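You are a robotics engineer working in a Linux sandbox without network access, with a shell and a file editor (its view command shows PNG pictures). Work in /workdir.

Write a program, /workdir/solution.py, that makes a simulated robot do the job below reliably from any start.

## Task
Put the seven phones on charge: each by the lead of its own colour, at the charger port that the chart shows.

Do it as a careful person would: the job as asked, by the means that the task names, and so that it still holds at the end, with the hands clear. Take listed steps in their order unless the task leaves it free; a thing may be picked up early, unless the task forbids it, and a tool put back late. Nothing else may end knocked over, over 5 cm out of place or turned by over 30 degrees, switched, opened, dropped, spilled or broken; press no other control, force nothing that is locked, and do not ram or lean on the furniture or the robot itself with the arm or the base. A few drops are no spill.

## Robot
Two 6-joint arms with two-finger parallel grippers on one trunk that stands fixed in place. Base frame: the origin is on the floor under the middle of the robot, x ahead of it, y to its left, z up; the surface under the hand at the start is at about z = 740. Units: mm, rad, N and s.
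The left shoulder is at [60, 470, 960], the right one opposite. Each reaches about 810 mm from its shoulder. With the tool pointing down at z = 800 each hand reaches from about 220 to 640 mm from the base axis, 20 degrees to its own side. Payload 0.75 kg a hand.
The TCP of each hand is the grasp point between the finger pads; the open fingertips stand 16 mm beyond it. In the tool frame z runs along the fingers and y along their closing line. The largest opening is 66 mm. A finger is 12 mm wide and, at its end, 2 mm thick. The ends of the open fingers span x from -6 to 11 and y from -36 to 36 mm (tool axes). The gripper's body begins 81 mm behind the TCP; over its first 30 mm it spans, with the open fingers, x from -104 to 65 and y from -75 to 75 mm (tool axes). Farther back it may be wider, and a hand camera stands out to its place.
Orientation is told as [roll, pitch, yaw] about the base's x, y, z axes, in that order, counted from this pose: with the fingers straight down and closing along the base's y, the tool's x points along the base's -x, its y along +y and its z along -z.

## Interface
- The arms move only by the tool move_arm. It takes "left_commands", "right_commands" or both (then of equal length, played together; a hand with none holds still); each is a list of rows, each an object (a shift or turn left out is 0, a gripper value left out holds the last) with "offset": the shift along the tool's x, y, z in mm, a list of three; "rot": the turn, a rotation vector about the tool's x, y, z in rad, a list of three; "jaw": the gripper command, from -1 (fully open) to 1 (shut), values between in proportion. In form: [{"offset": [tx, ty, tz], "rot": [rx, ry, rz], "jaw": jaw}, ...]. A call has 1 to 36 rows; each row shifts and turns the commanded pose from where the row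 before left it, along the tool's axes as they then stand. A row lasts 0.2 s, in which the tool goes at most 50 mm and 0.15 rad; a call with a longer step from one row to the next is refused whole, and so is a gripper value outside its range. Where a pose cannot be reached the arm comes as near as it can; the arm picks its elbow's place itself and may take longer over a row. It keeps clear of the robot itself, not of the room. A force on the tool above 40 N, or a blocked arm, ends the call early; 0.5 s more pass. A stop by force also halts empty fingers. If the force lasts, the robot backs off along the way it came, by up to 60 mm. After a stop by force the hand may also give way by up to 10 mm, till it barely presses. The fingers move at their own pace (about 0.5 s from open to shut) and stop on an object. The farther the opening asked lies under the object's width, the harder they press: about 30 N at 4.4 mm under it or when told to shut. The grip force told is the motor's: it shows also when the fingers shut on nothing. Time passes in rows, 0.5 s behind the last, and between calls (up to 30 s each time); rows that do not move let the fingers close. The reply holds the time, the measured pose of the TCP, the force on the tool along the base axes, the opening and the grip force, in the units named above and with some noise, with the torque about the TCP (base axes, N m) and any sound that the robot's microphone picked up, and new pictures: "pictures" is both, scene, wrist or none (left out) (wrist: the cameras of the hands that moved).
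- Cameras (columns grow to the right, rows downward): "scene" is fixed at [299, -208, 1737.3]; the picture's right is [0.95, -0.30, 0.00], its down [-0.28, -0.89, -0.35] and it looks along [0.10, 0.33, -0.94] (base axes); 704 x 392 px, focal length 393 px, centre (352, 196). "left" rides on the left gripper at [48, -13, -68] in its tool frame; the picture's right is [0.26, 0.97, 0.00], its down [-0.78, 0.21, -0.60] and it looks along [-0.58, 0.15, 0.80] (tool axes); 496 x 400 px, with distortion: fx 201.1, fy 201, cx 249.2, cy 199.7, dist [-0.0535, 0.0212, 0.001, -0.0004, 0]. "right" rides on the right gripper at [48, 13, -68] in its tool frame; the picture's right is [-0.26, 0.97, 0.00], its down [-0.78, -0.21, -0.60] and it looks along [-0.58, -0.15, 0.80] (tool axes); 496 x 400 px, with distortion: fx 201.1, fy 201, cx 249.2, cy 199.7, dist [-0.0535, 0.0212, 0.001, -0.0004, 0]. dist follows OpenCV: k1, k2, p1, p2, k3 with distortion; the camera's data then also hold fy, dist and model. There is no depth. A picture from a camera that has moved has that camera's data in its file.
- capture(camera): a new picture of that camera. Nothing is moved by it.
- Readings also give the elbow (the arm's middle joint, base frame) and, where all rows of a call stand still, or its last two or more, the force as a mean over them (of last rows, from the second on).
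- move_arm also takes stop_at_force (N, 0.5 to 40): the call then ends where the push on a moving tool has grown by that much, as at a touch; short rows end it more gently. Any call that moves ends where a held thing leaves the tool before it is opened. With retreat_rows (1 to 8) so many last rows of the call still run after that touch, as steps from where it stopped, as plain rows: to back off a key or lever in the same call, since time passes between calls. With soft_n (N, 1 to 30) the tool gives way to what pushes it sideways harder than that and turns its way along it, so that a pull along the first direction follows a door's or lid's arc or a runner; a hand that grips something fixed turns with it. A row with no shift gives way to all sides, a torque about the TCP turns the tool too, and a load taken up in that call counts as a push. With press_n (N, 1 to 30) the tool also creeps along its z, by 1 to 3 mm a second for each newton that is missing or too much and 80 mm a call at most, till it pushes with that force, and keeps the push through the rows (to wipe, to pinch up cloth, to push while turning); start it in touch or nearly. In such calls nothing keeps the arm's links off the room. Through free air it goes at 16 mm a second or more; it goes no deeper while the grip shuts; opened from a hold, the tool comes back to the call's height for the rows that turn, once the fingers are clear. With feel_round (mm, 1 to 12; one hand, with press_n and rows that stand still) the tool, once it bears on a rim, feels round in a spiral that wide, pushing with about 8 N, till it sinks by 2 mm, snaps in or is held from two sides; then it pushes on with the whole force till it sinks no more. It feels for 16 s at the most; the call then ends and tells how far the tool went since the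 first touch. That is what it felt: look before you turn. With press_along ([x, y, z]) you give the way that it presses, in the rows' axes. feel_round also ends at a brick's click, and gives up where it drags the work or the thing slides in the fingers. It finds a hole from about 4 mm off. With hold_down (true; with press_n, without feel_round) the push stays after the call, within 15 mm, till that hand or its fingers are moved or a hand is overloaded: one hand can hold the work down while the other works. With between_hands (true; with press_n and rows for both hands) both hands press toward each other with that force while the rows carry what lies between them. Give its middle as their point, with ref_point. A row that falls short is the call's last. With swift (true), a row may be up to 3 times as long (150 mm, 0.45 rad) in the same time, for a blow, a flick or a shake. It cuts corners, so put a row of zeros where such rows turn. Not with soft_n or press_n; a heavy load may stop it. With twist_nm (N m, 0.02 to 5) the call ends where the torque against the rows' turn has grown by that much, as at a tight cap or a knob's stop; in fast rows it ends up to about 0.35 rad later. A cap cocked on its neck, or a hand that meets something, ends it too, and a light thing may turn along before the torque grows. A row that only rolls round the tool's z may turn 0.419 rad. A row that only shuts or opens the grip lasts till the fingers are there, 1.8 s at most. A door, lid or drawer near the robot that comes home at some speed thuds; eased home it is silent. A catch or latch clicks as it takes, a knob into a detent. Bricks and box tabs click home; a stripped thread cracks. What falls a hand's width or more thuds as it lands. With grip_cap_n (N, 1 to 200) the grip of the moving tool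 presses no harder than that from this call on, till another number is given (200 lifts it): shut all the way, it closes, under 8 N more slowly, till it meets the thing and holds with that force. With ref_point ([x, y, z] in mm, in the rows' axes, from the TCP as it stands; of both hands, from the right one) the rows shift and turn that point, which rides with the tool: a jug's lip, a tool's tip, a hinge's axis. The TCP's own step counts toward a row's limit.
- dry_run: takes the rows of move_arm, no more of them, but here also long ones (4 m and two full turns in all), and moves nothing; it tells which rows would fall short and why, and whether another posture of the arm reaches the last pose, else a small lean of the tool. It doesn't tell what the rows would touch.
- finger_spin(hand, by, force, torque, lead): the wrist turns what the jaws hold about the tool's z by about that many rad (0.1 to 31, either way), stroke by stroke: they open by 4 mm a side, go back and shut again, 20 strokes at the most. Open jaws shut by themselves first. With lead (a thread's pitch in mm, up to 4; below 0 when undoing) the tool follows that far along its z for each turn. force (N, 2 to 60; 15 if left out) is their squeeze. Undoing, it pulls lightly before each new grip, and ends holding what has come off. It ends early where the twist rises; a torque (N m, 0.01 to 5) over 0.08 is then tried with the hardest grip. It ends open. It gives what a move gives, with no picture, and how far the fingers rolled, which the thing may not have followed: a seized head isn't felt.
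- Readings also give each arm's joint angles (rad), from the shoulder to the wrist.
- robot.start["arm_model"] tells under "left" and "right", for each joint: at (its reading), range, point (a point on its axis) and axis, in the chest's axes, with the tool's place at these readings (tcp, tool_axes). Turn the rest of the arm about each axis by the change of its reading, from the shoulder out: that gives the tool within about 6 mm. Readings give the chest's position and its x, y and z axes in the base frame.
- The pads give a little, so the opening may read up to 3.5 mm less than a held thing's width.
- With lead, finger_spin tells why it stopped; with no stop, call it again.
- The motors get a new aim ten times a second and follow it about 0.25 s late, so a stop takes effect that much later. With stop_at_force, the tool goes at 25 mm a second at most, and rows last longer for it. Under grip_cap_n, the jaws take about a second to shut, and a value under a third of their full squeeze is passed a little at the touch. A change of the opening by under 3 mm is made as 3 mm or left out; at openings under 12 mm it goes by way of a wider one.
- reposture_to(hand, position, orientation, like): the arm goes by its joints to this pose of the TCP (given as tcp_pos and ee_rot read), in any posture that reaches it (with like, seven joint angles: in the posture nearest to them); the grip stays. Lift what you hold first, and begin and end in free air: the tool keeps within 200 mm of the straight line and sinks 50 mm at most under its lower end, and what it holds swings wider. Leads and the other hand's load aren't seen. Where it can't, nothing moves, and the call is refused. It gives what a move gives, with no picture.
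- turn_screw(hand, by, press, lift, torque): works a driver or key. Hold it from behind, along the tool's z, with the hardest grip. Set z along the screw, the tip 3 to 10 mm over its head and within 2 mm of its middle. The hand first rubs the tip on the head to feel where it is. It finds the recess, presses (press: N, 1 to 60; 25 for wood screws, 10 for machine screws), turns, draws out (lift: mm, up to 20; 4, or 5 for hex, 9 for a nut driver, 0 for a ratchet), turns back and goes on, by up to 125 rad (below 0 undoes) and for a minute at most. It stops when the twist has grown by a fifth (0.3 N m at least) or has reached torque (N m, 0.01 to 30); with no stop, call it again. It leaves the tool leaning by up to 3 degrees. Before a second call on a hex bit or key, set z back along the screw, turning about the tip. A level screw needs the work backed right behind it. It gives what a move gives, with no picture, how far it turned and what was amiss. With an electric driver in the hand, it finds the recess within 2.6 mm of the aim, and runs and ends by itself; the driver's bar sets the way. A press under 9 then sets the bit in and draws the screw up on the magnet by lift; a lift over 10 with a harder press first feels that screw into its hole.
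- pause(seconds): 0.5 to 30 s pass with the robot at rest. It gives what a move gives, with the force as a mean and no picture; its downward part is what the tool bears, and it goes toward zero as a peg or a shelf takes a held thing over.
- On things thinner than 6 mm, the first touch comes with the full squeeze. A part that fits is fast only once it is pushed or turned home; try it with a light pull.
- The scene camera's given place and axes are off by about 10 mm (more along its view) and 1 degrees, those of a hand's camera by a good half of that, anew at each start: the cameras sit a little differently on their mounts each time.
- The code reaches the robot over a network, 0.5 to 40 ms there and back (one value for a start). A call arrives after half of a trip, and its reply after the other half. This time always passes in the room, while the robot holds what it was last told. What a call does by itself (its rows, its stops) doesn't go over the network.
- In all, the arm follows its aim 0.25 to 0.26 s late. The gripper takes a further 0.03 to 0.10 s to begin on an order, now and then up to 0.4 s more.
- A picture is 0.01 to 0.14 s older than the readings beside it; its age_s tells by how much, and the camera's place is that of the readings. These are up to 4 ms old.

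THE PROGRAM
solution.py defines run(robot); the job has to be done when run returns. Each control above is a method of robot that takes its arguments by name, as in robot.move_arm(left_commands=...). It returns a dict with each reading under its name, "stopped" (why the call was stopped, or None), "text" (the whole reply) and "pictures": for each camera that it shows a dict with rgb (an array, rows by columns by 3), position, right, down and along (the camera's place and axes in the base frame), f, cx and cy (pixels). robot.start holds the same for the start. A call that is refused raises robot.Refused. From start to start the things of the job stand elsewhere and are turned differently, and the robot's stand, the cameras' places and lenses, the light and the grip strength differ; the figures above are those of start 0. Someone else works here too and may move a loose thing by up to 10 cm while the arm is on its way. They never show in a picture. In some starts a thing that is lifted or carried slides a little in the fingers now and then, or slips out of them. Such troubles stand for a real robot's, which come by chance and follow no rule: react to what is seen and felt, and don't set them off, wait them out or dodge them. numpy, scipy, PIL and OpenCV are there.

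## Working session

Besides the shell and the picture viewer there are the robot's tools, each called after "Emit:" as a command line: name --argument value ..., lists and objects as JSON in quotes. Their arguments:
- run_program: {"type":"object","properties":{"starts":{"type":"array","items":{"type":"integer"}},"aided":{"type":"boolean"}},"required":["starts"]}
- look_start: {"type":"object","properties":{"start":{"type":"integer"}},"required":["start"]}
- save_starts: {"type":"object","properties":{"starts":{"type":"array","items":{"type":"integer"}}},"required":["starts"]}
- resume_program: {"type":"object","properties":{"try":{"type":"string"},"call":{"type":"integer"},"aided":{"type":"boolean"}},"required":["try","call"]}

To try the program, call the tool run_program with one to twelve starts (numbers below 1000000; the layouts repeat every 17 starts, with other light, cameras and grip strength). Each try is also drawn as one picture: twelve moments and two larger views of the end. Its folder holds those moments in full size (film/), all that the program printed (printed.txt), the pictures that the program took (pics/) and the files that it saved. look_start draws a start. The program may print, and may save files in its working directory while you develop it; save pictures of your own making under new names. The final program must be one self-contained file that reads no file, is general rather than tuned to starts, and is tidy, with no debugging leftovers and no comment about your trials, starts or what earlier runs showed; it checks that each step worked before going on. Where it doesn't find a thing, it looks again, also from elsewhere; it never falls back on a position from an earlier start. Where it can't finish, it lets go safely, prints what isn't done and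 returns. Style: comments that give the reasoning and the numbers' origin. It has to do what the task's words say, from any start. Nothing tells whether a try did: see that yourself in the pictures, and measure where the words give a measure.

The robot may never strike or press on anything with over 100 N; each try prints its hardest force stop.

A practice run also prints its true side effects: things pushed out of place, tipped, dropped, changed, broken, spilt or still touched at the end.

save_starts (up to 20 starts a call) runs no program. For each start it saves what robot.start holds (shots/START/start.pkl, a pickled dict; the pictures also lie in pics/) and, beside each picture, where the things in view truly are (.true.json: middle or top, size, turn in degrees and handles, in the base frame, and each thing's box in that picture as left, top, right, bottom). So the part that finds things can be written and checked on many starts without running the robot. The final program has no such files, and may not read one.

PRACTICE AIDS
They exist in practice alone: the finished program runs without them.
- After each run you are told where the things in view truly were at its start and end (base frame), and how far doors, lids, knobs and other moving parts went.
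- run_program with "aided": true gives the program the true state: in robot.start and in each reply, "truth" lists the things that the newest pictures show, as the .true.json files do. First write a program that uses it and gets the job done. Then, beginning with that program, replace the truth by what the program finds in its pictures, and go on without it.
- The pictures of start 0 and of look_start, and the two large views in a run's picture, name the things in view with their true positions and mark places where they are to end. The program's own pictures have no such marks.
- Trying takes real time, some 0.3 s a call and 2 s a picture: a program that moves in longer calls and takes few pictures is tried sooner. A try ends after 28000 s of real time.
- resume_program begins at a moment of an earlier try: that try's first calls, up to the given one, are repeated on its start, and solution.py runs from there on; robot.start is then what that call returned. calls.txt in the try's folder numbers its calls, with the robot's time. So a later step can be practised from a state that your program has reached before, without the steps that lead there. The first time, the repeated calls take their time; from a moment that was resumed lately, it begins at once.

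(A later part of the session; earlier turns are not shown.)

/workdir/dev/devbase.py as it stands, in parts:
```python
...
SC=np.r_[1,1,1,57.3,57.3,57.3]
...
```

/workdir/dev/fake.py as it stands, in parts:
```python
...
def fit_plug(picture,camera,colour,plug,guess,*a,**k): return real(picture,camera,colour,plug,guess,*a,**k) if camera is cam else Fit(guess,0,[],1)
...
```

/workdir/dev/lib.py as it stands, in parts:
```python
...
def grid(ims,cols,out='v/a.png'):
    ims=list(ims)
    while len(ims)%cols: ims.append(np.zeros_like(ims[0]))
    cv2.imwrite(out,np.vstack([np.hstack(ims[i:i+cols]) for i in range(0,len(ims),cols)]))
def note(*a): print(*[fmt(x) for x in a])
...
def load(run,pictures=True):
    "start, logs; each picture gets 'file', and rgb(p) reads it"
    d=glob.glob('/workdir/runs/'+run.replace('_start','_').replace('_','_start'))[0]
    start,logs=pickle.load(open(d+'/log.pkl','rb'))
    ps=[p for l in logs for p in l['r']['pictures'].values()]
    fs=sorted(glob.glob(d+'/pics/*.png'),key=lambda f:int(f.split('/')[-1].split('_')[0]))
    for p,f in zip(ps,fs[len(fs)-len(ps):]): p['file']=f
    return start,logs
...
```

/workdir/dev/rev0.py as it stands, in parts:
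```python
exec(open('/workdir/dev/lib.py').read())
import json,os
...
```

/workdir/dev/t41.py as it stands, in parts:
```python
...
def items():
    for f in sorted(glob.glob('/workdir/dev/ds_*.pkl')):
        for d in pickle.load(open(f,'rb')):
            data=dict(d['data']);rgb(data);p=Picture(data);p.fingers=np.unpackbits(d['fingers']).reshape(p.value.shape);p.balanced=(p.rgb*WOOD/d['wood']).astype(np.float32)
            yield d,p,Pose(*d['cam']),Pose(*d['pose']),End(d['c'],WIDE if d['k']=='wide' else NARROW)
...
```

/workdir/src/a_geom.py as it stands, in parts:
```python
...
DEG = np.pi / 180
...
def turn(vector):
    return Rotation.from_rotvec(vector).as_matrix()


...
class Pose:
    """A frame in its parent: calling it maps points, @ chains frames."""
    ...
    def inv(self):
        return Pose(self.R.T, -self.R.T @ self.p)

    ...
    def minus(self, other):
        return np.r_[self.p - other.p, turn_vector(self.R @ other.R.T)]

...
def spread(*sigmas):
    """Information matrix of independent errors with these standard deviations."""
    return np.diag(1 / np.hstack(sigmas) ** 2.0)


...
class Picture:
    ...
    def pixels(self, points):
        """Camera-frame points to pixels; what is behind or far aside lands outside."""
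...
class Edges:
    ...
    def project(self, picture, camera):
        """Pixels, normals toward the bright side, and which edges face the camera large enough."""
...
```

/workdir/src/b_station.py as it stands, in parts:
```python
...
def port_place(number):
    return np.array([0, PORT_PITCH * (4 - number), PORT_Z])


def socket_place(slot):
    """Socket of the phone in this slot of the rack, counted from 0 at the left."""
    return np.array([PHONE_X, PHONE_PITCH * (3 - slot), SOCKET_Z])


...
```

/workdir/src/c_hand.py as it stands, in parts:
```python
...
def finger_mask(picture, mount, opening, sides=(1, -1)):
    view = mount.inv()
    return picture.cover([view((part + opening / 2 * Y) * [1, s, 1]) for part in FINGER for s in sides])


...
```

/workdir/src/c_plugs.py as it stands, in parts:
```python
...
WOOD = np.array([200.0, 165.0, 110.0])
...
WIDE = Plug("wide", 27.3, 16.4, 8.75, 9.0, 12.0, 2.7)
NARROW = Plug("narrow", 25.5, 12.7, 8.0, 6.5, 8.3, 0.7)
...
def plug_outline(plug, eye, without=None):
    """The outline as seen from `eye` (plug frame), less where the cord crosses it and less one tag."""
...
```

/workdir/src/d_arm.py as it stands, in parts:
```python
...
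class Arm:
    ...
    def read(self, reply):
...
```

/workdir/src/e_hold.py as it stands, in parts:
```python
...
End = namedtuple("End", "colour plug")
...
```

```bash
cd /workdir; sed -n 240,275p src/f_job.py; cat src/d_arm.py; cat runs/043_start223/printed.txt; echo ---; cat runs/043_start220/printed.txt; echo ---; head -20 runs/043_start225/printed.txt; echo; cat runs/040_start211/printed.txt
```

```text
        way = max((trace_cord(picture, arm.camera, colour, start, np.arange(0, 360, 10) * DEG)
                   for start in self.chance.choice(lying, 4)), key=len)
        way = trace_cord(picture, arm.camera, colour, way[-1], np.arange(0, 360, 10) * DEG)
        traced(picture, arm.camera, way)  #dev
        return way

    def sitting(self, end):
        """How far the plug stands out of its mouth, and its pose if that can be made out."""
        mouth, prior, found, out = self.mouths[end], spread(3, 1, 0.7, 2 * DEG, 3 * DEG, 4 * DEG), [], np.inf
        # Home, just out, swung aside, or hanging by its tip. From above a droop hardly shows, so
        # that guess has to fit much better than the others.
        guesses = [(0, Pose(p=mouth - 0.5 * X)), (0.07, Pose(p=mouth - 5 * X)),
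                   (0.25, Pose(turn(-20 * DEG * Y), mouth - 5 * X))]
        guesses += [(0.15, Pose(turn(side * 20 * DEG * Z), mouth - 3 * X - side * Y)) for side in (-1, 1)]
        for aside in (0, 35, -35):
            arm, picture = self.overlook((mouth - 20 * X + aside * Y) * [1, 1, 0], mouth[2] + 120)
            fits = [fit_plug(picture, arm.camera, *end, guess, prior) for _, guess in guesses]
            fit = fits[np.argmax([one.share - handicap for one, (handicap, _) in zip(fits, guesses)])]
            snap(picture, arm.camera, end.plug, fit.pose)  #dev
            note('  sitting', end.colour, end.plug.name, fit.share, fit.pose.minus(Pose(p=mouth)) * SC, tru(arm.reply, f'{end.plug.name} {end.colour} plug'))  #dev
            if fit.share > 0.6 and shows(picture, arm.camera, *end, fit.pose):
                found.append((mouth[0] - fit.pose.p[0], fit.pose))
                # That a plug is out takes a second view, since pulling at a latched one does harm.
                if found[0][0] < 3.2 or len(found) > 1:
                    break
            if fits[0].share > 0.35 and shows(picture, arm.camera, *end, Pose(p=mouth)):
                out = 2.5  # under cords; halfway between latched and not
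        return min(found, key=lambda finding: finding[0], default=(out, None))

    def unseat(self, end):
        note('UNSEAT', end.colour, end.plug.name)  #dev
        self.seated.remove(end)
        self.unlatched.add(end)
        self.redone[end] += 1

    def audit(self):


# ---------------------------------------------------------------- the arms

DOWN = np.diag([-1.0, 1.0, -1.0])  # the tool's axes with the fingers straight down
PALM = np.array([[x, y, -81.0] for x in (-104, 65) for y in (-75, 75)])  # where the gripper's body begins
JOINTS = [0, 1, 3, 4, 5, 6]  # the third of the seven readings belongs to no joint


def aim(point, lean, heading=0.0):
    """A hand pose whose fingers lean forward from straight down and face along `heading`."""
    return Pose(turn(heading * Z) @ turn(-lean * Y) @ DOWN, point)


class Chain:
    """One arm's kinematics, from the robot's own model."""

    def __init__(self, start, side):
        model = start["arm_model"][side]
        chest = np.array(start["chest position"])
        self.at = np.array(model["at"])[JOINTS]
        self.limits = np.array(model["range"])[JOINTS]
        self.points = np.array(model["point"])[JOINTS] + chest
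        self.axes = unit(np.array(model["axis"])[JOINTS])
        self.tool = Pose(Rotation.from_matrix(np.array(model["tool_axes"]).T).as_matrix(), model["tcp"] + chest)

    def forward(self, q):
        """Tool pose and its Jacobian."""
        link, points, axes = Pose(), [], []
        for point, axis, R in zip(self.points, self.axes, turn(self.axes * (q - self.at)[:, None])):
            points.append(link(point))
            axes.append(link.R @ axis)
            link = link @ Pose(R, point - R @ point)
        tool = link @ self.tool
        return tool, np.vstack([np.cross(axes, tool.p - np.array(points)).T, np.array(axes).T])

    def solve(self, pose, q):
        """Joint angles near q that give this pose, or None."""
        q = np.array(q, float)
        for _ in range(40):
            tool, J = self.forward(q)
            step = np.linalg.lstsq(J, pose.minus(tool), rcond=None)[0]
            if abs(step).max() < 1e-6:
                return q
            q += step * min(1, 0.4 / abs(step).max())
        return None

    def posture(self, pose):
        """The one set of joint angles for this pose with the elbow up and the wrist bent its usual way."""
        away = pose.p - self.points[0]
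        turned = self.axes[0, 2] * np.arctan2(away[1], away[0])
        q = self.solve(pose, [turned, 0.6, 1.6, -0.5, 0.8, turned + 0.5])
        if q is not None and np.sin(q[4]) < 0:
            q = self.solve(pose, q * [1, 1, 1, 1, -1, 1] + [0, 0, 0, np.pi, 0, np.pi])
        if q is None:
            return None
        q = (q + np.pi) % (2 * np.pi) - np.pi
        return q if ((q > self.limits[:, 0] + 0.02) & (q < self.limits[:, 1] - 0.02)).all() else None


class Arm:
    """Moves one hand in the station's frame and learns, from every picture, where it truly is.

    A Kalman filter holds the station's place in the base frame (x, y, z, yaw), the six joints'
    zero errors, what is left of the camera mount's error, and a small local error (gear play)
    that fades as the hand moves on.
    """
    STATIC = np.r_[100, 100, 4, 0.2, np.array([1.2, 0.6, 0.6, 3.5, 2, 3.5]) * DEG, [0.7] * 3, [0.3 * DEG] * 3]
    LOCAL = np.r_[[0.5] * 3, [0.15 * DEG] * 3]
    STIFFNESS = 1e3 * np.array([76, 220, 232, 58, 120, 20])  # N mm per rad, from torque and lag in a push

    def __init__(self, robot, side):
        self.robot, self.side = robot, side
        self.sign = 1 if side == "left" else -1
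        self.chain = Chain(robot.start, side)
        self.mount = nominal_mount(side)
        self.state = np.r_[500.0, 100.0, TABLE_Z, np.zeros(19)]  # a rough middle of the table
        self.doubt = np.diag(np.r_[self.STATIC, self.LOCAL] ** 2)
        self.q = self.wood = None
        self.strongest = 0.0  # the hardest grip so far
        self.snaps = self.pops = 0  # plugs heard to latch and to come out while this arm moved
        self.read(robot.start)
        self.command = self.told

    def read(self, reply):
        def own(name):
            return np.array(reply[f"{self.side}_{name}"], float)
        self.told = Pose(Rotation.from_euler("xyz", own("ee_rot")).as_matrix() @ DOWN, own("tcp_pos"))
        # Joint readings come in steps of 0.1 degree, 1 mm at the hand; the pose reads ten times finer.
        coarse = own("joint angles")[JOINTS]
        tool, J = self.chain.forward(coarse)
        weighted = J.T @ spread([0.05] * 3, [0.03 * DEG] * 3)
        q = coarse + np.linalg.solve(weighted @ J + spread([0.1 * DEG] * 6), weighted @ self.told.minus(tool))
        if self.q is not None:
            keep = np.r_[np.ones(16), np.full(6, np.exp(-abs(q - self.q).sum() / 0.3))]
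            self.state *= keep
            fresh = np.r_[np.zeros(16), self.LOCAL ** 2] * (1 - keep ** 2)
            self.doubt = self.doubt * np.outer(keep, keep) + np.diag(fresh)
        self.q, self.reply = q, reply
        self.opening, self.force = float(own("opening")), own("force")
        # A pinched cord may read as no opening at all, but empty fingers reach only 3/4 of their force.
        self.strongest = max(self.strongest, own("grasp_force"))
        self.holding = self.opening > 0.5 or own("grasp_force") > 0.86 * self.strongest
        self.snaps += (reply.get("heard") or "").count("snap")
        self.pops += (reply.get("heard") or "").count("pop")

    @staticmethod
    def station_in_base(state):
        return Pose(turn(state[3] * Z), state[:3])

    def in_base(self, vector):
        return turn(self.state[3] * Z) @ vector

    def camera_at(self, q, state):
        tool = self.chain.forward(q + state[4:10])[0]
        return (self.station_in_base(state).inv() @ tool @ self.mount.moved(state[10:16])).moved(state[16:])

    @property
    def camera(self):
        return self.camera_at(self.q, self.state)

    @property
    def hand(self):
        return self.camera @ self.mount.inv()

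    def joints_for(self, hand):
        """The readings at which the fingers would truly have this pose, or None."""
        camera = (hand @ self.mount).moved(-self.state[16:])
        q = self.chain.posture(self.station_in_base(self.state) @ camera @ self.mount.moved(self.state[10:16]).inv())
        return None if q is None else q - self.state[4:10]

    # ---- seeing

    def picture(self):
        picture = Picture(self.reply["pictures"][self.side])
        picture.fingers = finger_mask(picture, self.mount, self.opening)
        self.wood = wood_in(picture) if self.wood is None else self.wood
        picture.balanced = picture.rgb if self.wood is None else (picture.rgb * WOOD / self.wood).astype(np.float32)
        return picture

    def camera_slopes(self):
        camera = self.camera
        return slopes(lambda step: self.camera_at(self.q, self.state + step).minus(camera), len(self.state))

    def learn(self, fit):
        """Takes in a measured camera pose."""
        before = self.state
        noise = np.linalg.inv(fit.information + spread([1e3] * 3, [10] * 3))
        for _ in range(3):
            H = self.camera_slopes()
            gain = self.doubt @ H.T @ np.linalg.inv(H @ self.doubt @ H.T + noise)
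            self.state = before + gain @ (fit.pose.minus(self.camera) + H @ (self.state - before))
        self.doubt = self.doubt - gain @ H @ self.doubt

    def locate(self, picture, afresh=False, covered=0):
        """Matches the station to the picture and learns from it. Returns the fit, or None."""
        hidden = cv2.dilate(picture.fingers | covered, np.ones((7, 7)))

        def usable(camera, edges, uv):
            return ~behind_charger(camera.p, edges.points) & (sample(hidden, uv) == 0)

        H = self.camera_slopes()
        doubt = H @ self.doubt @ H.T
        if afresh:
            guesses = search_station(picture, self.told @ self.mount, hidden)
            prior = spread([20] * 3, [3 * DEG] * 3)
        else:
            draws = np.random.default_rng(0).multivariate_normal(np.zeros(6), doubt, 12)
            guesses = [self.camera] + [self.camera.moved(1.5 * draw) for draw in draws]
            prior = np.linalg.inv(9 * doubt)
        fits, views = [], [(picture, picture.value, STATION, usable)]
        for guess in guesses:
            fits.append(fit_edges(views, guess, prior, (5, 4, 3, 2, 2, 1.5, 1.5), glare=True))
            if fits[-1].share > 0.8 and not afresh:
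                break
        # A right match seats over 80 % of the edges that leads do not cover, a wrong one under half.
        fit = max(fits, key=lambda f: len(f.seated), default=None)
        if fit is None or fit.share < 0.55 or len(fit.seated) < 25:
            return None
        self.learn(fit)
        return fit

    # ---- moving

    def rows_to(self, pose, pace=35.0, count=1):
        """Rows that take the command straight to this base-frame pose at `pace` mm a row."""
        start, change, rows = self.command, pose.minus(self.command), []
        count = max(count, int(np.ceil(max(np.linalg.norm(change[:3]) / pace, np.linalg.norm(change[3:]) / 0.12))))
        for k in range(1, count + 1):
            # The robot keeps only tenths of a millimetre of a row, so the rest is carried on.
            step = self.command.inv() @ start.moved(change * k / count)
            offset, rot = step.p.round(1), turn_vector(step.R).round(3)
            rows.append({"offset": offset.tolist(), "rot": rot.tolist()})
            self.command = self.command @ Pose(turn(rot), offset)
        return rows

    def play(self, rows, look, **options):
        for first in range(0, len(rows), 36):
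            if look and first + 36 >= len(rows):
                options["pictures"] = "wrist"
            try:
                self.read(self.robot.move_arm(**{f"{self.side}_commands": rows[first:first + 36]}, **options))
                stop = self.reply["stopped"]
            except self.robot.Refused as refusal:
                stop = refusal
            if stop:
                self.command = self.told
                raise Trouble(stop)

    def finish(self, rows, opening=None, look=False, **options):
        """Plays the rows, with the fingers going to `opening` on the way, and comes to rest."""
        # A picture is older than its readings, so the arm must stand still before it is taken.
        rows = rows + [{}, {}]
        if opening is not None:
            rows[0]["jaw"] = 1 - opening / 33
        self.play(rows, look, **options)

    def needs(self, hand):
        q = self.joints_for(hand)
        if q is None:
            raise Trouble(f"the {self.side} hand cannot reach {hand.p.round()}")
        return q

    def go(self, hand, pace=20.0, **more):
        """Straight to this hand pose."""
        q = self.needs(hand)
        if abs(q - self.q)[3] > 1.2:  # so near its dead point the wrist cannot keep up with a straight line
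            return self.swing(q, **more)
        self.finish(self.rows_to(self.chain.forward(q)[0], pace), **more)
        self.check_arrival()

    def check_arrival(self):
        # Near its own body the robot stops short without saying so, and takes further rows from there.
        # Sag and friction alone make up to 20 mm and 0.05 rad.
        short = self.command.minus(self.told)
        if np.linalg.norm(short[:3]) > 35 or np.linalg.norm(short[3:]) > 0.2:
            # A hand that is held back by a cord, on the other hand, still has its aim.
            if np.linalg.norm(self.force) < 20:
                self.command = self.told
            raise Trouble(f"the {self.side} hand stopped short")

    def swing(self, q, pace=32.0, **more):
        """To these joint angles by the joints, which never folds the wrist through its dead point."""
        start = self.chain.solve(self.command, self.q)
        start = self.q if start is None else start
        goal = self.chain.forward(q)[0].p
        count = int(max(abs(q - start).max() / 0.12, np.linalg.norm(goal - self.command.p) / pace)) + 1
        floor, rows = min(goal[2], self.command.p[2]), []
        for k in range(1, count + 1):
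            # The joints' way is an arc, which must not sag toward the table.
            pose = self.chain.forward(start + (q - start) * k / count)[0]
            rows += self.rows_to(pose.shifted(max(floor - pose.p[2], 0) * Z), 45.0)
        self.finish(rows, **more)
        self.check_arrival()

    def travel(self, hand, **more):
        self.swing(self.needs(hand), **more)

    def nudge(self, shift, pace=10.0, **more):
        """Shifts the command, and so keeps what earlier nudges did against the joints' friction."""
        self.finish(self.rows_to(self.command.shifted(self.in_base(shift)), pace, 2), **more)

    def descend(self, hand):
        """From just above this pose: down in short steps, each correcting the last. Returns whether it got there."""
        for height, gain in ((11, 0.8), (7.5, 0.6), (4, 0.5), (0.7, 0.4)):
            self.nudge((hand.p + height * Z - self.hand.p) * [gain, gain, 1])
            note('  down', height, self.hand.minus(hand) * SC, self.force)  #dev
        return self.hand.p[2] < hand.p[2] + 3.5  # a cord's thickness would be 4

    def rise(self):
        """Up to where the fingertips pass 25 mm over the phones."""
        if self.hand.p[2] < 100:
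            self.nudge((105 - self.hand.p[2]) * Z, pace=20)

    def grip(self, opening, look=False):
        self.finish([{}], opening, look)

    def ease(self, hand):
        """Degrees to spare at this pose before the wrist's dead point, a joint's stop or a straight elbow."""
        q = self.joints_for(hand)
        if q is None:
            return -np.inf
        # The robot's stand stops a low hand where its camera comes to x = 200 or its body to x = 150.
        tool = self.chain.forward(q)[0]
        if tool.p[2] < TABLE_Z + 85 and min(tool(self.mount.p)[0] - 200, tool(PALM)[:, 0].min() - 150) < 15:
            return -np.inf
        stops = np.minimum(q - self.chain.limits[:, 0], self.chain.limits[:, 1] - q).min()
        return min(q[4] - 8 * DEG, 2 * (stops - 2 * DEG), (q[2] - 30 * DEG) / 2, (130 * DEG - abs(q[3])) / 3) / DEG

    def give(self, point, force):
        """How far the command must lie beyond the hand (base frame) to push with `force` at its `point`."""
        tool, J = self.chain.forward(self.q)
        force = self.in_base(force)
        return J @ (J.T @ np.r_[force, np.cross(tool.R @ point, force)] / self.STIFFNESS)


class Trouble(Exception):
    """A step did not work out."""
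The narrow blue plug: the plug cannot be made out between the fingers.
The narrow blue plug: the plug cannot be made out between the fingers.
While laying the plug down, the left hand stopped short.
The narrow blue plug: the plug cannot be made out between the fingers.
All seven phones are on charge.
---
The narrow white plug: stopped in row 11 (left hand): the force on the tool changed by as much as was asked; the commanded pose now lies on the row's line, as far along as the tool got.
The narrow white plug: the fingers are too far forward for the plug to go home.
The wide white plug: the fingers did not shut on the white cord alone.
The wide white plug: the fingers did not shut on the white cord alone.
The wide white plug: the fingers did not shut on the white cord alone.
The wide white plug: stopped in row 3 (left hand): the force on the tool passed its limit at 48 N (the readings are from after the stop); the commanded pose is now the measured one.
The wide white plug: the fingers did not shut on the white cord alone.
The narrow white plug: the fingers are 7.0 mm apart, which is not the plug's width.
All seven phones are on charge.
---
The narrow purple plug: the left hand cannot reach [-139. -196.   50.].
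The narrow purple plug: the fingers are 0.0 mm apart, which is not the plug's width.
The narrow purple plug: the right hand stopped short.
The narrow purple plug: the fingers shut on something else than the plug alone.
The narrow purple plug: the fingers shut on something else than the plug alone.
The narrow purple plug: the fingers are 6.8 mm apart, which is not the plug's width.
The narrow purple plug: the fingers are 6.8 mm apart, which is not the plug's width.
The narrow purple plug: the fingers are 6.8 mm apart, which is not the plug's width.
The narrow purple plug: the plug is not where it was seen.
The narrow purple plug: the fingers are 6.8 mm apart, which is not the plug's width.
The wide purple plug: the fingers are 6.8 mm apart, which is not the plug's width.
The narrow purple plug: the fingers are 6.8 mm apart, which is not the plug's width.
The narrow purple plug: the fingers are 6.8 mm apart, which is not the plug's width.
The narrow purple plug: the fingers are 6.8 mm apart, which is not the plug's width.
While laying the plug down, the right hand stopped short.
The narrow purple plug: the fingers are 6.8 mm apart, which is not the plug's width.
The narrow purple plug: stopped in row 20 (left hand): the force on the tool changed by as much as was asked; the commanded pose now lies on the row's line, as far along as the tool got.
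the fingers did not shut on the purple cord alone.
the fingers did not shut on the purple cord alone.
The narrow purple plug: stopped in row 3 (left hand): the force on the tool passed its limit at 40 N (the readings are from after the stop); the commanded pose is now the measured one.

The narrow green plug: the fingers are 0.0 mm apart, which is not the plug's width.
All seven phones are on charge.
```

```bash
cd /workdir; cat dev/last.py dev/seq.py; nproc; python - <<'E'
import pickle
d={**pickle.load(open('v/rev0.pkl','rb')),**pickle.load(open('v/rev1.pkl','rb'))}
for k in sorted(d): print(k,len(d[k]),[f.split('/')[-1][:-4] for f,*_ in d[k]] if k.endswith(('223','220')) else '')
E
```

```text
import sys,glob,cv2,numpy as np,os
# run which starts...: pictures of the last review (0 narrow orange, 1 narrow purple, 2 wide purple, 3 wide orange)
ims=[];num=lambda f:int(os.path.basename(f).split('_')[0])
for s in sys.argv[3:]:
    fs=sorted(glob.glob(f'/workdir/runs/{sys.argv[1]}_start{s}/pics/*.png'),key=num)
    j=len(fs)-1
    while num(fs[j])-num(fs[j-1])<=3: j-=1
    print(s,[os.path.basename(f)[:-4].replace('_right','r').replace('_left','l') for f in fs[j:]])
    for w in sys.argv[2].split(','):
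        f=fs[j+int(w)]
        im=cv2.imread(f)[::-1,::-1][215:365,150:350]
        im=cv2.resize(im,None,fx=2,fy=2,interpolation=cv2.INTER_CUBIC)
        cv2.putText(im,f'{s} {num(f)}',(3,16),0,.55,(0,255,255),1);ims.append(im)
while len(ims)%4: ims.append(np.zeros_like(ims[0]))
cv2.imwrite('/workdir/v/a.png',np.vstack([np.hstack(ims[i:i+4]) for i in range(0,len(ims),4)]))
import sys,glob,cv2,numpy as np,os,json
# run from to step cols scale : hand pictures of a run without logs
num=lambda f:int(os.path.basename(f).split('_')[0])
fs=[f for f in sorted(glob.glob(f"/workdir/runs/{sys.argv[1].replace('_','_start')}/pics/*.png"),key=num) if int(sys.argv[2])<=num(f)<=int(sys.argv[3])][::int(sys.argv[4])]
cols=int(sys.argv[5]);sc=float(sys.argv[6]);ims=[]
for f in fs:
    im=cv2.imread(f)[::-1,::-1][90:400,70:430]
    im=cv2.resize(im,None,fx=sc,fy=sc,interpolation=cv2.INTER_AREA);cv2.putText(im,os.path.basename(f)[:-4],(3,14),0,.45,(0,255,255),1);ims.append(im)
while len(ims)%cols: ims.append(np.zeros_like(ims[0]))
cv2.imwrite('/workdir/v/a.png',np.vstack([np.hstack(ims[i:i+cols]) for i in range(0,len(ims),cols)]));print(len(fs))
2
040_start204 14 
040_start205 14 
040_start206 14 
040_start207 19 
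040_start208 14 
040_start209 14 
040_start210 14 
040_start211 14 
040_start212 14 
040_start213 14 
040_start214 14 
040_start215 15 
043_start216 14 
043_start217 14 
043_start218 14 
043_start219 14 
043_start220 17 ['1192_right', '1193_right', '1194_right', '1195_right', '1196_right', '1198_left', '1199_left', '1200_left', '1201_left', '1202_left', '1203_left', '1204_left', '1205_left', '1206_left', '1207_left', '1208_left', '1209_left']
043_start221 14 
043_start222 8 
043_start223 14 ['985_right', '986_right', '987_right', '988_right', '989_right', '991_left', '992_left', '993_left', '994_left', '995_left', '996_left', '997_left', '998_left', '999_left']
043_start224 14 
043_start226 14 
043_start227 14 
```

```bash
cd /workdir; grep -n "def port_place" -A8 src/b_station.py; grep -n "def socket_place" -A6 src/b_station.py; sed -n 1,40p src/b_station.py; grep -n "def fit_edges" -A62 src/a_geom.py; grep -n "def snap" -A16 dev/devbase.py
```

```text
40:def port_place(number):
41-    return np.array([0, PORT_PITCH * (4 - number), PORT_Z])
42-
43-
44-def socket_place(slot):
45-    """Socket of the phone in this slot of the rack, counted from 0 at the left."""
46-    return np.array([PHONE_X, PHONE_PITCH * (3 - slot), SOCKET_Z])
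47-
48-
44:def socket_place(slot):
45-    """Socket of the phone in this slot of the rack, counted from 0 at the left."""
46-    return np.array([PHONE_X, PHONE_PITCH * (3 - slot), SOCKET_Z])
47-
48-
49-def station_edges():
50-    edges = Edges()


# ---------------------------------------------------------------- the charging station
# Its frame is the program's world: the origin is on the table under the middle port, x runs
# into the ports and y along them to the left. The sizes (mm) are the station's own, measured
# by triangulation from hand-camera pictures; where it stands is found anew each time.

TABLE_Z = 740.0  # in the base frame, as the robot's description gives it
PORT_PITCH, PORT_Z = 46.0, 20.16
CHARGER_TOP, CHARGER_DEPTH, CHARGER_HALF = 42.2, 42.0, 168.0
PHONE_PITCH, PHONE_X, SOCKET_Z, PHONE_TOP = 84.0, 49.6, 55.83, 61.3
RACK_X, RACK_HALF = 48.0, 305.0
TABLE_EDGE = -290.0  # the table ends just behind this, toward the robot

# Outlines of the numerals on the charger's top (mm to the right, mm behind its face).
# The chart is set in the same type.
DIGITS = {
    1: "-1.5,26.1 -7.2,22.3 -6.9,19.1 -1.9,22 -1.6,7.4 -7,7.3 -6.8,4.1 7.4,4.1 7.3,7.2 2.8,7.3 2.3,8.3 "
       "2.5,25.8",
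    2: "-3.8,25.7 -6.7,23.3 -7.8,19.8 -3.8,19.5 -2.2,22.1 0,22.5 2.2,21.3 2.1,18.2 -7.2,9.2 -8.1,4.4 6.8,4.3 "
       "6.8,7.8 -3.6,7.9 5.6,15.8 6.9,20 5.7,24 1.6,26.2",
    3: "-1.3,26.4 -5.9,24.5 -8.1,20.3 -4.1,19.8 -1.6,22.6 2,21.9 2.2,17.9 -2.7,16.7 -2.6,13.9 2.7,12.8 "
       "2.7,8.3 -1.6,7.3 -4.3,10.5 -8.1,10.2 -7.2,7.1 -4.5,4.8 0.5,4 5.4,5.5 7.3,9.6 6.4,13.3 3.5,15.4 "
       "6.6,18.4 6.5,22.6 3.9,25.4",
    4: "0.6,26.1 -8.5,11.9 -8.4,8.7 1.2,8.6 1.3,4.2 5.2,4.2 5.4,8.4 8.1,8.7 8.1,11.6 5.3,12 5.5,26 / "
       "1.2,21.3 1.3,11.8 -5.2,11.7",
    5: "-6.6,26.1 -7.3,13.8 -3.7,13.7 -1.3,15.2 1.2,15.1 3.1,13.2 3.1,9.8 1.2,7.6 -2.2,7.7 -4.2,10.1 "
       "-8.1,9.7 -6.4,6.1 -2.3,4.1 3.6,4.7 7.2,8.6 7.1,15 3.2,18.8 -3,18.2 -2.8,22 -2,22.6 6.1,22.7 6.3,25.5 "
       "5.3,26.1",
    6: "1.1,26.3 -3,25.5 -5.8,23.1 -7.5,19.1 -7.7,12.1 -5.9,7 -2.5,4.4 2.1,4.3 5.8,6.5 7.2,10.5 6.6,15 "
       "4,17.7 0.3,18.3 -3.6,16.6 -3,20.2 -1.3,22.4 1.1,22.4 3.2,20.5 6.7,21.2 4.9,24.8 / -0.8,14.9 1.9,14.3 "
       "3,11.8 2.5,8.6 0.2,7.3 -2.1,8 -3.3,10.3 -3.1,13.5",
    7: "7,26.2 -6.5,26.3 -7.8,25.5 -7.7,22.4 2.7,22.3 -3.1,12.1 -4.7,4.3 -0.4,4.3 1.3,12.5 7.2,22.9",
}
DIGITS = {n: [np.array([p.split(",") for p in loop.split()], float) for loop in text.split("/")]
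          for n, text in DIGITS.items()}
DIGIT_MIDDLE = 15.2


def port_place(number):
199:def fit_edges(views, guess, prior, reaches, start=None, eye=lambda pose: pose, faint=4.0, bloom=0.2, glare=False):
200-    """Finds the pose that puts a thing's edges onto those in the pictures.
201-
202-    views: (picture, image, edges, usable); usable(camera, edges, uv) says what is not hidden.
203-    eye(pose) is the camera in the thing's frame; prior is the information in the guess.
204-    """
205-    pose = start or guess
206-    for reach in reaches:
207-        information, pull, seated, count = np.zeros((6, 6)), np.zeros(6), [], 0
208-        for picture, image, edges, usable in views:
209-            uv, normal, shown = edges.project(picture, eye(pose))
210-            if usable:
211-                shown &= usable(eye(pose), edges, uv)
212-            if shown.sum() < 3:
213-                continue
214-            points, normal = edges.points[shown], normal[shown]
215-            offset, contrast = find_edges(image, uv[shown], normal, reach)
216-            # Overexposed parts spread into their dark neighbours, all by about the same amount.
217-            glaring = sample(picture.value, uv[shown] + 1.5 * normal) >= CLIPPED
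218-            if glare and glaring.sum() > 40:
219-                offset -= glaring * min(np.median(offset[glaring]) + 0.2, 0)
220-            J = slopes(lambda step: (picture.pixels(eye(pose.moved(step)).inv()(points)) * normal).sum(1), 6)
221-            # Neighbouring points share their errors, so each counts as good to half a pixel only.
222-            weight = (contrast > faint) * np.minimum(1, contrast / (4 * faint)) / (1 + (offset / (0.3 * reach)) ** 2)
223-            weight /= max(0.5, 0.25 * reach) ** 2
224-            # Blur makes bright parts look fatter: each kind of edge may be off as a whole.
225-            kinds = edges.tags[shown][:, None] == np.unique(edges.tags)
226-            A = np.c_[J, offset, kinds]
227-            N = A.T @ (A * weight[:, None])
228-            N = N[:7, :7] - N[:7, 7:] @ np.linalg.solve(N[7:, 7:] + spread([bloom] * kinds.shape[1]), N[7:, :7])
229-            information += N[:6, :6]
230-            pull += N[:6, 6]
231-            count += shown.sum()
232-            seated += list(edges.tags[shown][(contrast > 2 * faint) & (abs(offset) < 0.6)])
233-        pose = pose.moved(np.linalg.solve(information + prior, pull - prior @ pose.minus(guess)))
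234-    return Fit(pose, information, np.array(seated), len(seated) / max(count, 1))
31:def snap(pic,cam,plug,pose):
32-    os.makedirs('snaps',exist_ok=True);im=show(pic,cam,[(plug,pose)],3,100);cv2.putText(im,str(CALL[0]),(3,14),0,.5,(255,255,255),1)
33-    SNAPS.append(0);cv2.imwrite('snaps/%04d_%d.png'%(CALL[0],len(SNAPS)),im)
34-def save_job(job,name=None):
35-    k=lambda e:(e.colour,e.plug.name)
36-    pickle.dump(dict(arms={a.side:dict(state=a.state,doubt=a.doubt,wood=a.wood,mount=(a.mount.R,a.mount.p),command=(a.command.R,a.command.p)) for a in job.arms},
37-      parked=[a.side for a in job.parked],seen={k(e):(v.R,v.p) for e,v in job.seen.items()},seated=[k(e) for e in job.seated],unlatched=[k(e) for e in job.unlatched],popped={k(e):v for e,v in job.redone.items()},drags={k(e):v for e,v in job.drags.items()},
38-      mouths={k(e):v for e,v in job.mouths.items()},current=job.current,untidy=job.untidy,latched=sum(a.snaps-a.pops for a in job.arms),leads={c:(10*v).astype(np.uint8) for c,v in job.leads.items()}),gzip.open(name or 'job%d.pkl'%CALL[0],'wb',1))
39-def load_job(job,name):
40-    d=pickle.load((gzip.open if open(name,'rb').read(2)==b'\x1f\x8b' else open)(name,'rb'));E=lambda k:End(k[0],{'wide':WIDE,'narrow':NARROW}[k[1]])
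41-    for a in job.arms:
42-        v=d['arms'][a.side];a.state=v['state'];a.doubt=v['doubt'];a.wood=v['wood'];a.mount=Pose(*v['mount']);a.command=Pose(*v['command'])
43-    job.parked={a for a in job.arms if a.side in d['parked']}
44-    job.seen={E(k):Pose(*v) for k,v in d['seen'].items()};job.seated={E(k) for k in d['seated']};job.unlatched={E(k) for k in d.get('unlatched',())}
45-    for a in job.arms: a.snaps=a.pops=0
46-    job.arms[0].snaps=d.get('latched',len(job.seated))
47-    job.redone=Counter({E(k):v for k,v in d.get('popped',{}).items()});job.drags=Counter({E(k):v for k,v in d.get('drags',{}).items()})
```

```bash
cd /workdir; cat > dev/rev.py <<'E'
exec(open('/workdir/dev/lib.py').read())
import json,os
D={**pickle.load(open('/workdir/v/rev0.pkl','rb')),**pickle.load(open('/workdir/v/rev1.pkl','rb'))}
PORT=dict(red=2,white=1,green=5,yellow=3,blue=4,purple=7,orange=6)
SLOT=dict(red=0,white=1,green=2,yellow=3,blue=4,purple=5,orange=6)
M={**{End(c,WIDE):port_place(n) for c,n in PORT.items()},**{End(c,NARROW):socket_place(n) for c,n in SLOT.items()}}
def pics(run):
    for f,side,m,wood,c,share in D[run]:
        d=json.load(open(f[:-4]+'.json'));d['rgb']=cv2.imread(f)[:,:,::-1].copy();p=Picture(d)
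        p.fingers=finger_mask(p,Pose(*m),65.9);p.balanced=(p.rgb*WOOD/wood).astype(np.float32)
        cam=Pose(*c);p.name=os.path.basename(f)[:-4]
        yield p,cam
def own(cam):
    # which end this view was for
    best=None
    for e,m in M.items():
        for aside in(0,35,-35):
            spot=(m-20*X+aside*Y)*[1,1,0]
            for slant in(0,10,20,30,40):
                c=spot+(m[2]+120)*(turn(-slant*DEG*Y)@Z)
                d=np.linalg.norm((c-cam.p)*[1,1,.5])+(4 if aside else 0)
                if not best or d<best[0]: best=d,e,aside,slant
    return best
def crop(p,cam,end,pose=None,txt='',sc=4,r=40):
    uv=p.pixels(cam.inv()(M[end]-12*X));x,y=uv.round().astype(int)
    im=cv2.resize(np.clip(p.rgb,0,255).astype(np.uint8)[:,:,::-1].copy(),None,fx=sc,fy=sc,interpolation=cv2.INTER_CUBIC)
    if pose is not None:
        eye=pose.inv()@cam;u,_,_=plug_outline(end.plug,eye.p).project(p,eye)
        for a in u[::2]: cv2.circle(im,tuple(((a+.5)*sc-.5).round().astype(int)),0,(0,255,0),-1)
    im=cv2.copyMakeBorder(im,*[r*sc]*4,cv2.BORDER_CONSTANT)[y*sc:(y+2*r)*sc,x*sc:(x+2*r)*sc][::-1,::-1].copy()
    cv2.putText(im,txt,(3,14),0,.45,(0,255,255),1);return im
E
cat > dev/rev1.py <<'E'
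exec(open('/workdir/dev/rev.py').read())
ims=[]
for run in sys.argv[1:]:
  for p,cam in pics(run):
    d,end,aside,slant=own(cam);mouth=M[end];prior=spread(3, 1, 0.7, 2 * DEG, 3 * DEG, 4 * DEG)
    guesses = [(0, Pose(p=mouth - 0.5 * X)), (0.07, Pose(p=mouth - 5 * X)),(0.25, Pose(turn(-20 * DEG * Y), mouth - 5 * X))]
    guesses += [(0.15, Pose(turn(side * 20 * DEG * Z), mouth - 3 * X - side * Y)) for side in (-1, 1)]
    fits=[fit_plug(p,cam,*end,g,prior) for _,g in guesses]
    fit = fits[np.argmax([one.share - h for one, (h, _) in zip(fits, guesses)])]
    note(run,p.name,d,end.colour,end.plug.name,aside,slant,np.array([f.share for f in fits]),fit.pose.minus(Pose(p=mouth))*SC)
    ims.append(crop(p,cam,end,fit.pose,f'{p.name} {end.colour}'))
grid(ims,5)
E
python dev/rev1.py 043_start223
```

```text
043_start223 985_right 5.46 orange narrow 0 10 [0.94 0.56 0.5  0.21 0.21] [ 0.03 -0.04 -0.19 -0.39  0.43 -0.89]
043_start223 986_right 5.45 purple narrow 0 30 [0.91 0.91 0.32 0.26 0.29] [-0.87  0.16  0.23  0.04  1.8   1.25]
043_start223 987_right 14.44 purple wide 0 20 [0.87 0.52 0.36 0.72 0.31] [-0.8   0.3   0.15 -0.16  1.64 -0.6 ]
043_start223 988_right 15.02 blue narrow 0 40 [1.   1.   0.6  0.32 0.34] [-1.63  0.04  0.14 -1.26 -0.17  1.35]
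043_start223 989_right 6.60 blue narrow 0 40 [0.96 0.93 0.47 0.29 0.29] [-1.5   0.07  0.05 -0.71  1.    0.81]
043_start223 991_left 14.09 green wide 0 20 [0.93 0.5  0.37 0.26 0.33] [-0.52 -0.2  -0.13  0.9   0.91 -0.97]
043_start223 992_left 14.10 yellow narrow 0 30 [1.   1.   0.26 0.13 0.18] [-1.49 -0.04  0.54  0.45  1.32  0.04]
043_start223 993_left 6.33 yellow narrow 0 20 [0.88 0.9  0.29 0.06 0.21] [-1.68 -0.15  0.88 -0.01  2.12 -0.51]
043_start223 994_left 9.72 yellow wide 0 10 [0.98 0.65 0.73 0.16 0.21] [-0.72 -0.22  0.08 -0.54 -0.44 -1.  ]
043_start223 995_left 3.78 green narrow 0 10 [0.87 0.57 0.26 0.1  0.21] [-0.65  0.14  0.26 -0.21  1.06 -0.38]
043_start223 996_left 11.53 green narrow 0 20 [0.82 0.84 0.21 0.12 0.24] [-0.78  0.19  0.25 -0.1   3.57 -0.18]
043_start223 997_left 10.59 white wide 0 0 [0.89 0.65 0.61 0.28 0.22] [-0.32 -0.07 -0.24  0.45  3.7  -0.36]
043_start223 998_left 3.03 white narrow 0 0 [0.84 0.68 0.63 0.21 0.23] [ 0.69 -0.28  0.54 -0.83  3.35 -0.08]
043_start223 999_left 6.35 red narrow 0 0 [0.86 0.62 0.49 0.09 0.22] [-0.81 -0.17 -0.09 -0.04  0.19  0.83]
```

```bash
cd /workdir; cat >> dev/rev.py <<'E'
ORDER=sorted(M,key=lambda e:M[e][1])
def owned(run):
    ps=list(pics(run))
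    if len(ps)==14: return [(p,c,e) for (p,c),e in zip(ps,ORDER)]
    return [(p,c,own(c)[1]) for p,c in ps]
E
sed -i 's/for p,cam in pics(run):/for p,cam,end in owned(run):/; s/d,end,aside,slant=own(cam);/d,_,aside,slant=own(cam);/' dev/rev1.py; python dev/rev1.py 043_start223; grep -n "blue" runs/043_start223/*.txt | head; ls runs/043_start223
```

```text
043_start223 985_right 5.46 orange narrow 0 10 [0.94 0.56 0.5  0.21 0.21] [ 0.03 -0.04 -0.19 -0.39  0.43 -0.89]
043_start223 986_right 5.45 purple narrow 0 30 [0.91 0.91 0.32 0.26 0.29] [-0.87  0.16  0.23  0.04  1.8   1.25]
043_start223 987_right 14.44 purple wide 0 20 [0.87 0.52 0.36 0.72 0.31] [-0.8   0.3   0.15 -0.16  1.64 -0.6 ]
043_start223 988_right 15.02 orange wide 0 40 [0.76 0.46 0.37 0.14 0.15] [-0.45  0.22  0.08  0.86 -0.9   2.46]
043_start223 989_right 6.60 blue narrow 0 40 [0.96 0.93 0.47 0.29 0.29] [-1.5   0.07  0.05 -0.71  1.    0.81]
043_start223 991_left 14.09 green wide 0 20 [0.93 0.5  0.37 0.26 0.33] [-0.52 -0.2  -0.13  0.9   0.91 -0.97]
043_start223 992_left 14.10 blue wide 0 30 [0.95 0.95 0.56 0.22 0.99] [-2.62 -0.46 -0.06  0.32 -0.33  3.27]
043_start223 993_left 6.33 yellow narrow 0 20 [0.88 0.9  0.29 0.06 0.21] [-1.68 -0.15  0.88 -0.01  2.12 -0.51]
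043_start223 994_left 9.72 yellow wide 0 10 [0.98 0.65 0.73 0.16 0.21] [-0.72 -0.22  0.08 -0.54 -0.44 -1.  ]
043_start223 995_left 3.78 green narrow 0 10 [0.87 0.57 0.26 0.1  0.21] [-0.65  0.14  0.26 -0.21  1.06 -0.38]
043_start223 996_left 11.53 red wide 0 20 [0.76 0.49 0.8  0.39 0.34] [-0.44 -0.44  0.36 -0.04 -0.8  -0.24]
043_start223 997_left 10.59 white wide 0 0 [0.89 0.65 0.61 0.28 0.22] [-0.32 -0.07 -0.24  0.45  3.7  -0.36]
043_start223 998_left 3.03 white narrow 0 0 [0.84 0.68 0.63 0.21 0.23] [ 0.69 -0.28  0.54 -0.83  3.35 -0.08]
043_start223 999_left 6.35 red narrow 0 0 [0.86 0.62 0.49 0.09 0.22] [-0.81 -0.17 -0.09 -0.04  0.19  0.83]
runs/043_start223/printed.txt:1:The narrow blue plug: the plug cannot be made out between the fingers.
runs/043_start223/printed.txt:2:The narrow blue plug: the plug cannot be made out between the fingers.
runs/043_start223/printed.txt:4:The narrow blue plug: the plug cannot be made out between the fingers.
calls.txt
film
film.png
pics
printed.txt
solution.py
```

View /workdir/v/a.png

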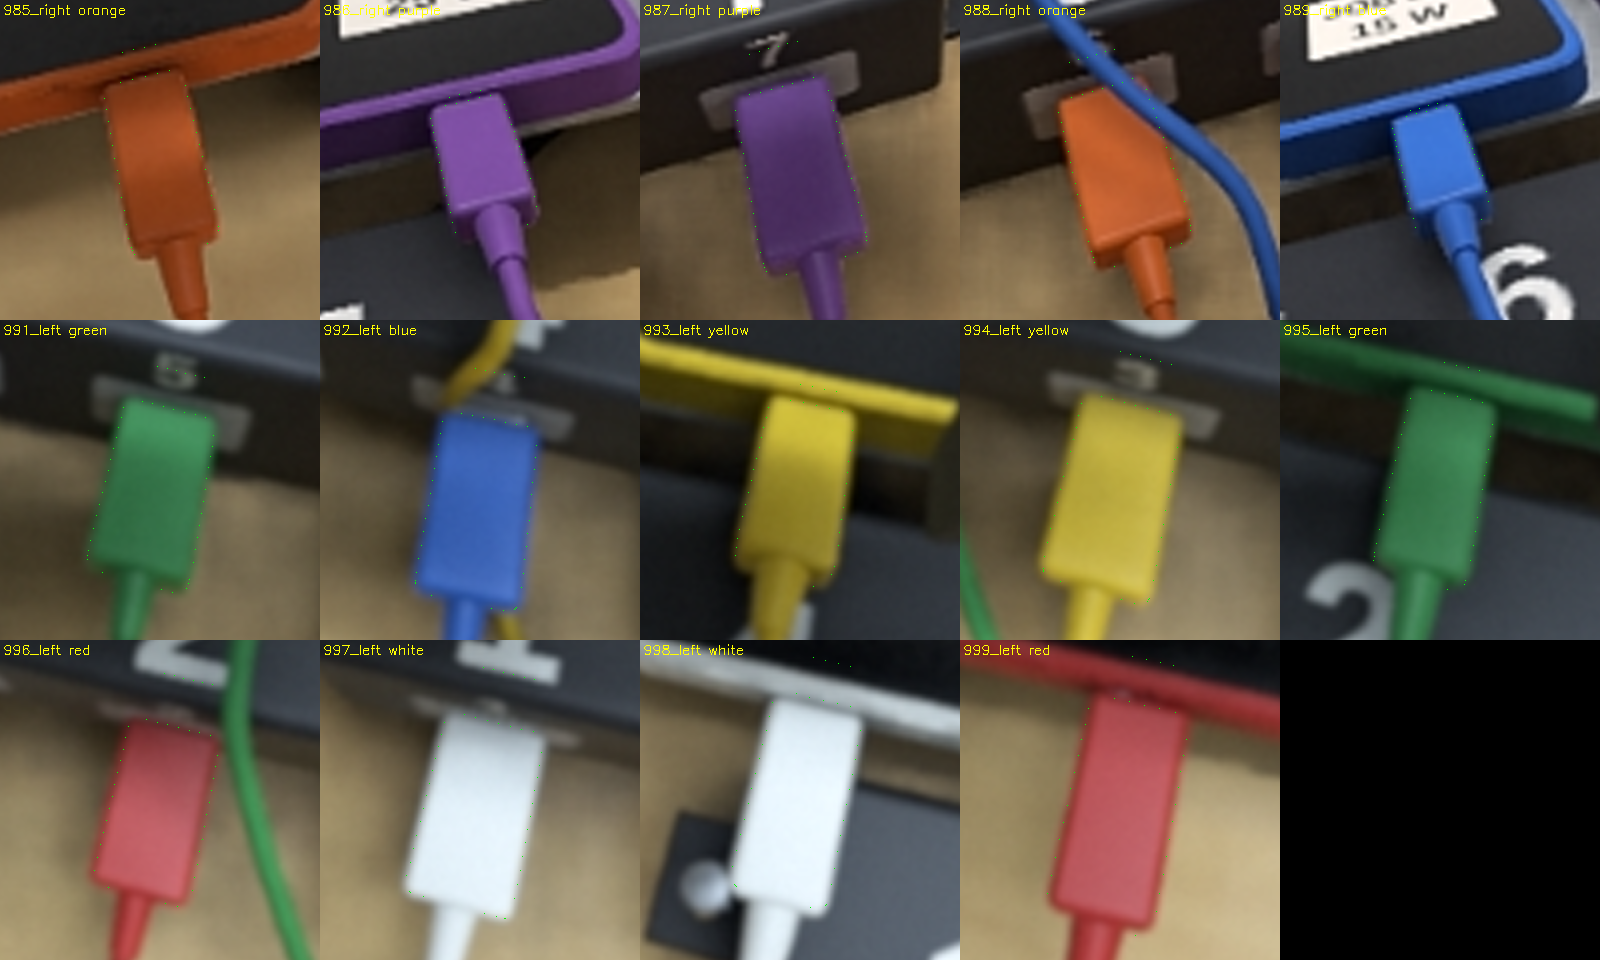

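```bash
cd /workdir; ls runs/043_start223/pics | grep png | sort -n | tail -45 | tr '\n' ' '; tail -62 runs/043_start223/calls.txt | cut -c1-230
```

```text
853_left.png 855_right.png 856_right.png 857_right.png 859_right.png 860_right.png 869_right.png 870_right.png 894_right.png 896_right.png 897_right.png 905_right.png 906_right.png 928_right.png 929_right.png 931_right.png 932_right.png 933_right.png 936_left.png 937_left.png 938_left.png 950_right.png 951_right.png 952_right.png 953_right.png 954_right.png 956_left.png 957_left.png 959_left.png 960_left.png 961_left.png 985_right.png 986_right.png 987_right.png 988_right.png 989_right.png 991_left.png 992_left.png 993_left.png 994_left.png 995_left.png 996_left.png 997_left.png 998_left.png 999_left.png 872 1575.5 s move_arm
873 1577.0 s move_arm
874 1578.4 s move_arm
875 1579.7 s move_arm
876 1581.0 s move_arm
877 1582.3 s move_arm
878 1583.4 s move_arm
879 1584.8 s move_arm
880 1586.2 s move_arm
881 1587.5 s move_arm
882 1589.0 s move_arm
883 1593.4 s move_arm
884 1596.9 s move_arm
885 1599.1 s move_arm
886 1601.1 s move_arm
887 1602.9 s move_arm
888 1604.8 s move_arm
889 1609.3 s move_arm
890 1613.2 s move_arm
891 1615.1 s move_arm
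892 1618.0 s move_arm
893 1619.3 s move_arm
894 1621.0 s move_arm
895 1622.5 s move_arm
896 1624.1 s move_arm
897 1625.4 s move_arm
898 1626.7 s move_arm
899 1628.0 s move_arm
900 1629.3 s move_arm
901 1630.5 s move_arm
902 1631.6 s move_arm
903 1632.7 s move_arm
904 1633.8 s move_arm
905 1634.9 s move_arm
906 1636.0 s move_arm
907 1637.2 s move_arm
908 1638.3 s move_arm
909 1639.4 s move_arm
910 1640.5 s move_arm
911 1641.6 s move_arm
912 1642.5 s move_arm
913 1643.8 s move_arm
914 1645.1 s move_arm
915 1646.6 s move_arm
916 1648.2 s move_arm
917 1651.9 s move_arm
918 1655.5 s move_arm
919 1657.6 s move_arm
920 1659.6 s move_arm
921 1661.4 s move_arm
922 1663.3 s move_arm
923 1667.9 s move_arm
924 1671.8 s move_arm
925 1673.7 s move_arm
926 1675.6 s move_arm
927 1677.5 s move_arm
928 1679.4 s move_arm
929 1681.0 s move_arm
930 1682.6 s move_arm
931 1684.5 s move_arm
932 1686.5 s move_arm
933 1689.9 s move_arm
```

```bash
cd /workdir; python - <<'E'
import cv2,numpy as np
ims=[]
for n in ['937_left','938_left','957_left','959_left','960_left','961_left','992_left','993_left']:
    im=cv2.imread(f'runs/043_start223/pics/{n}.png')[::-1,::-1][170:400,130:370]
    im=cv2.resize(im,None,fx=1.7,fy=1.7,interpolation=cv2.INTER_CUBIC);cv2.putText(im,n,(3,14),0,.5,(0,255,255),1);ims.append(im)
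cv2.imwrite('v/a.png',np.vstack([np.hstack(ims[:4]),np.hstack(ims[4:])]))
E
```

```text
(no output)
```

View /workdir/v/a.png

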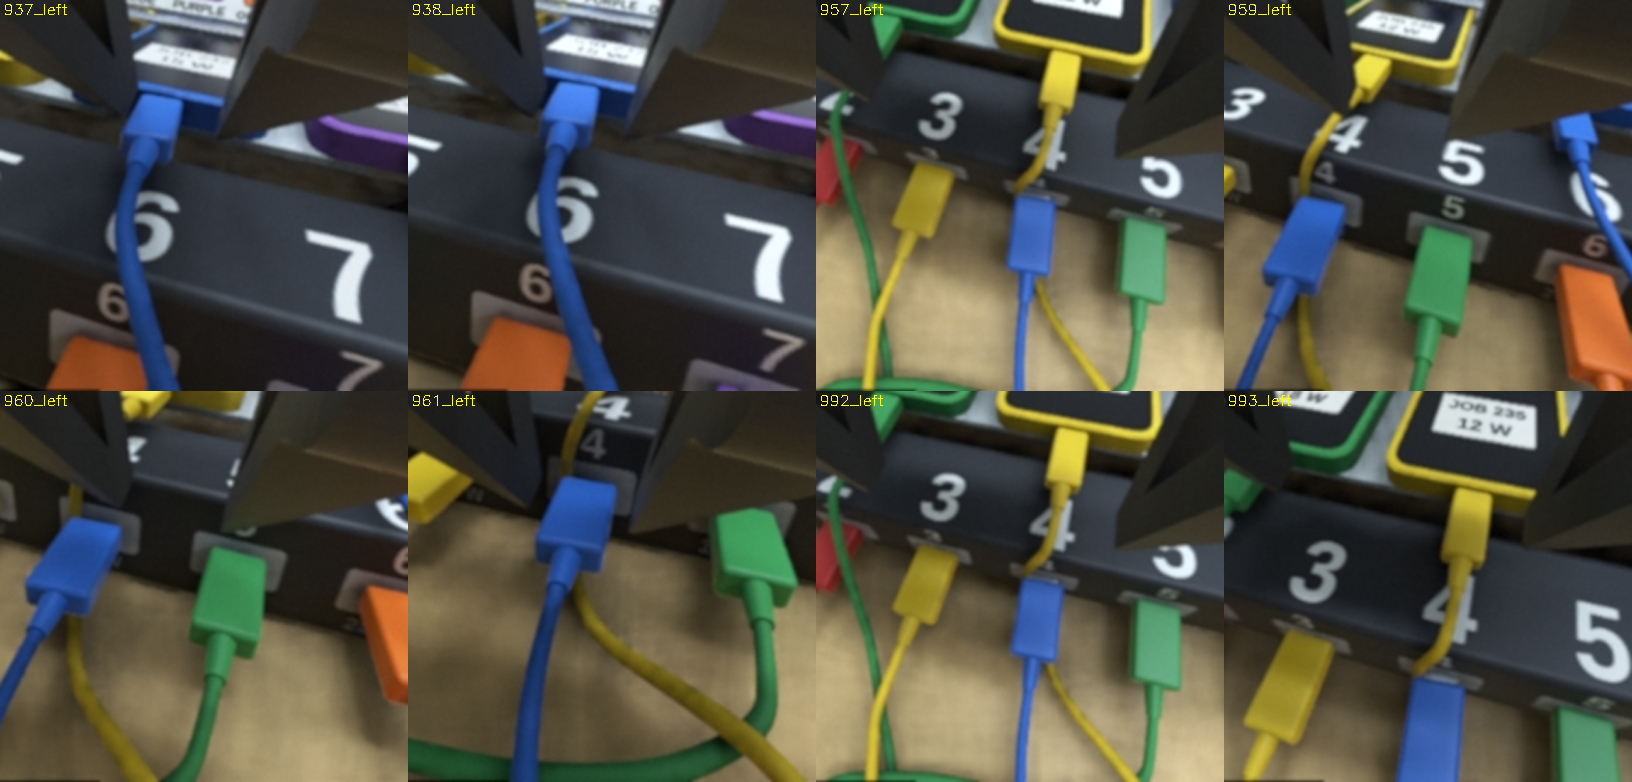

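```bash
cd /workdir; python dev/seq.py 043_223 330 860 4 9 0.55
```

```text
29
```

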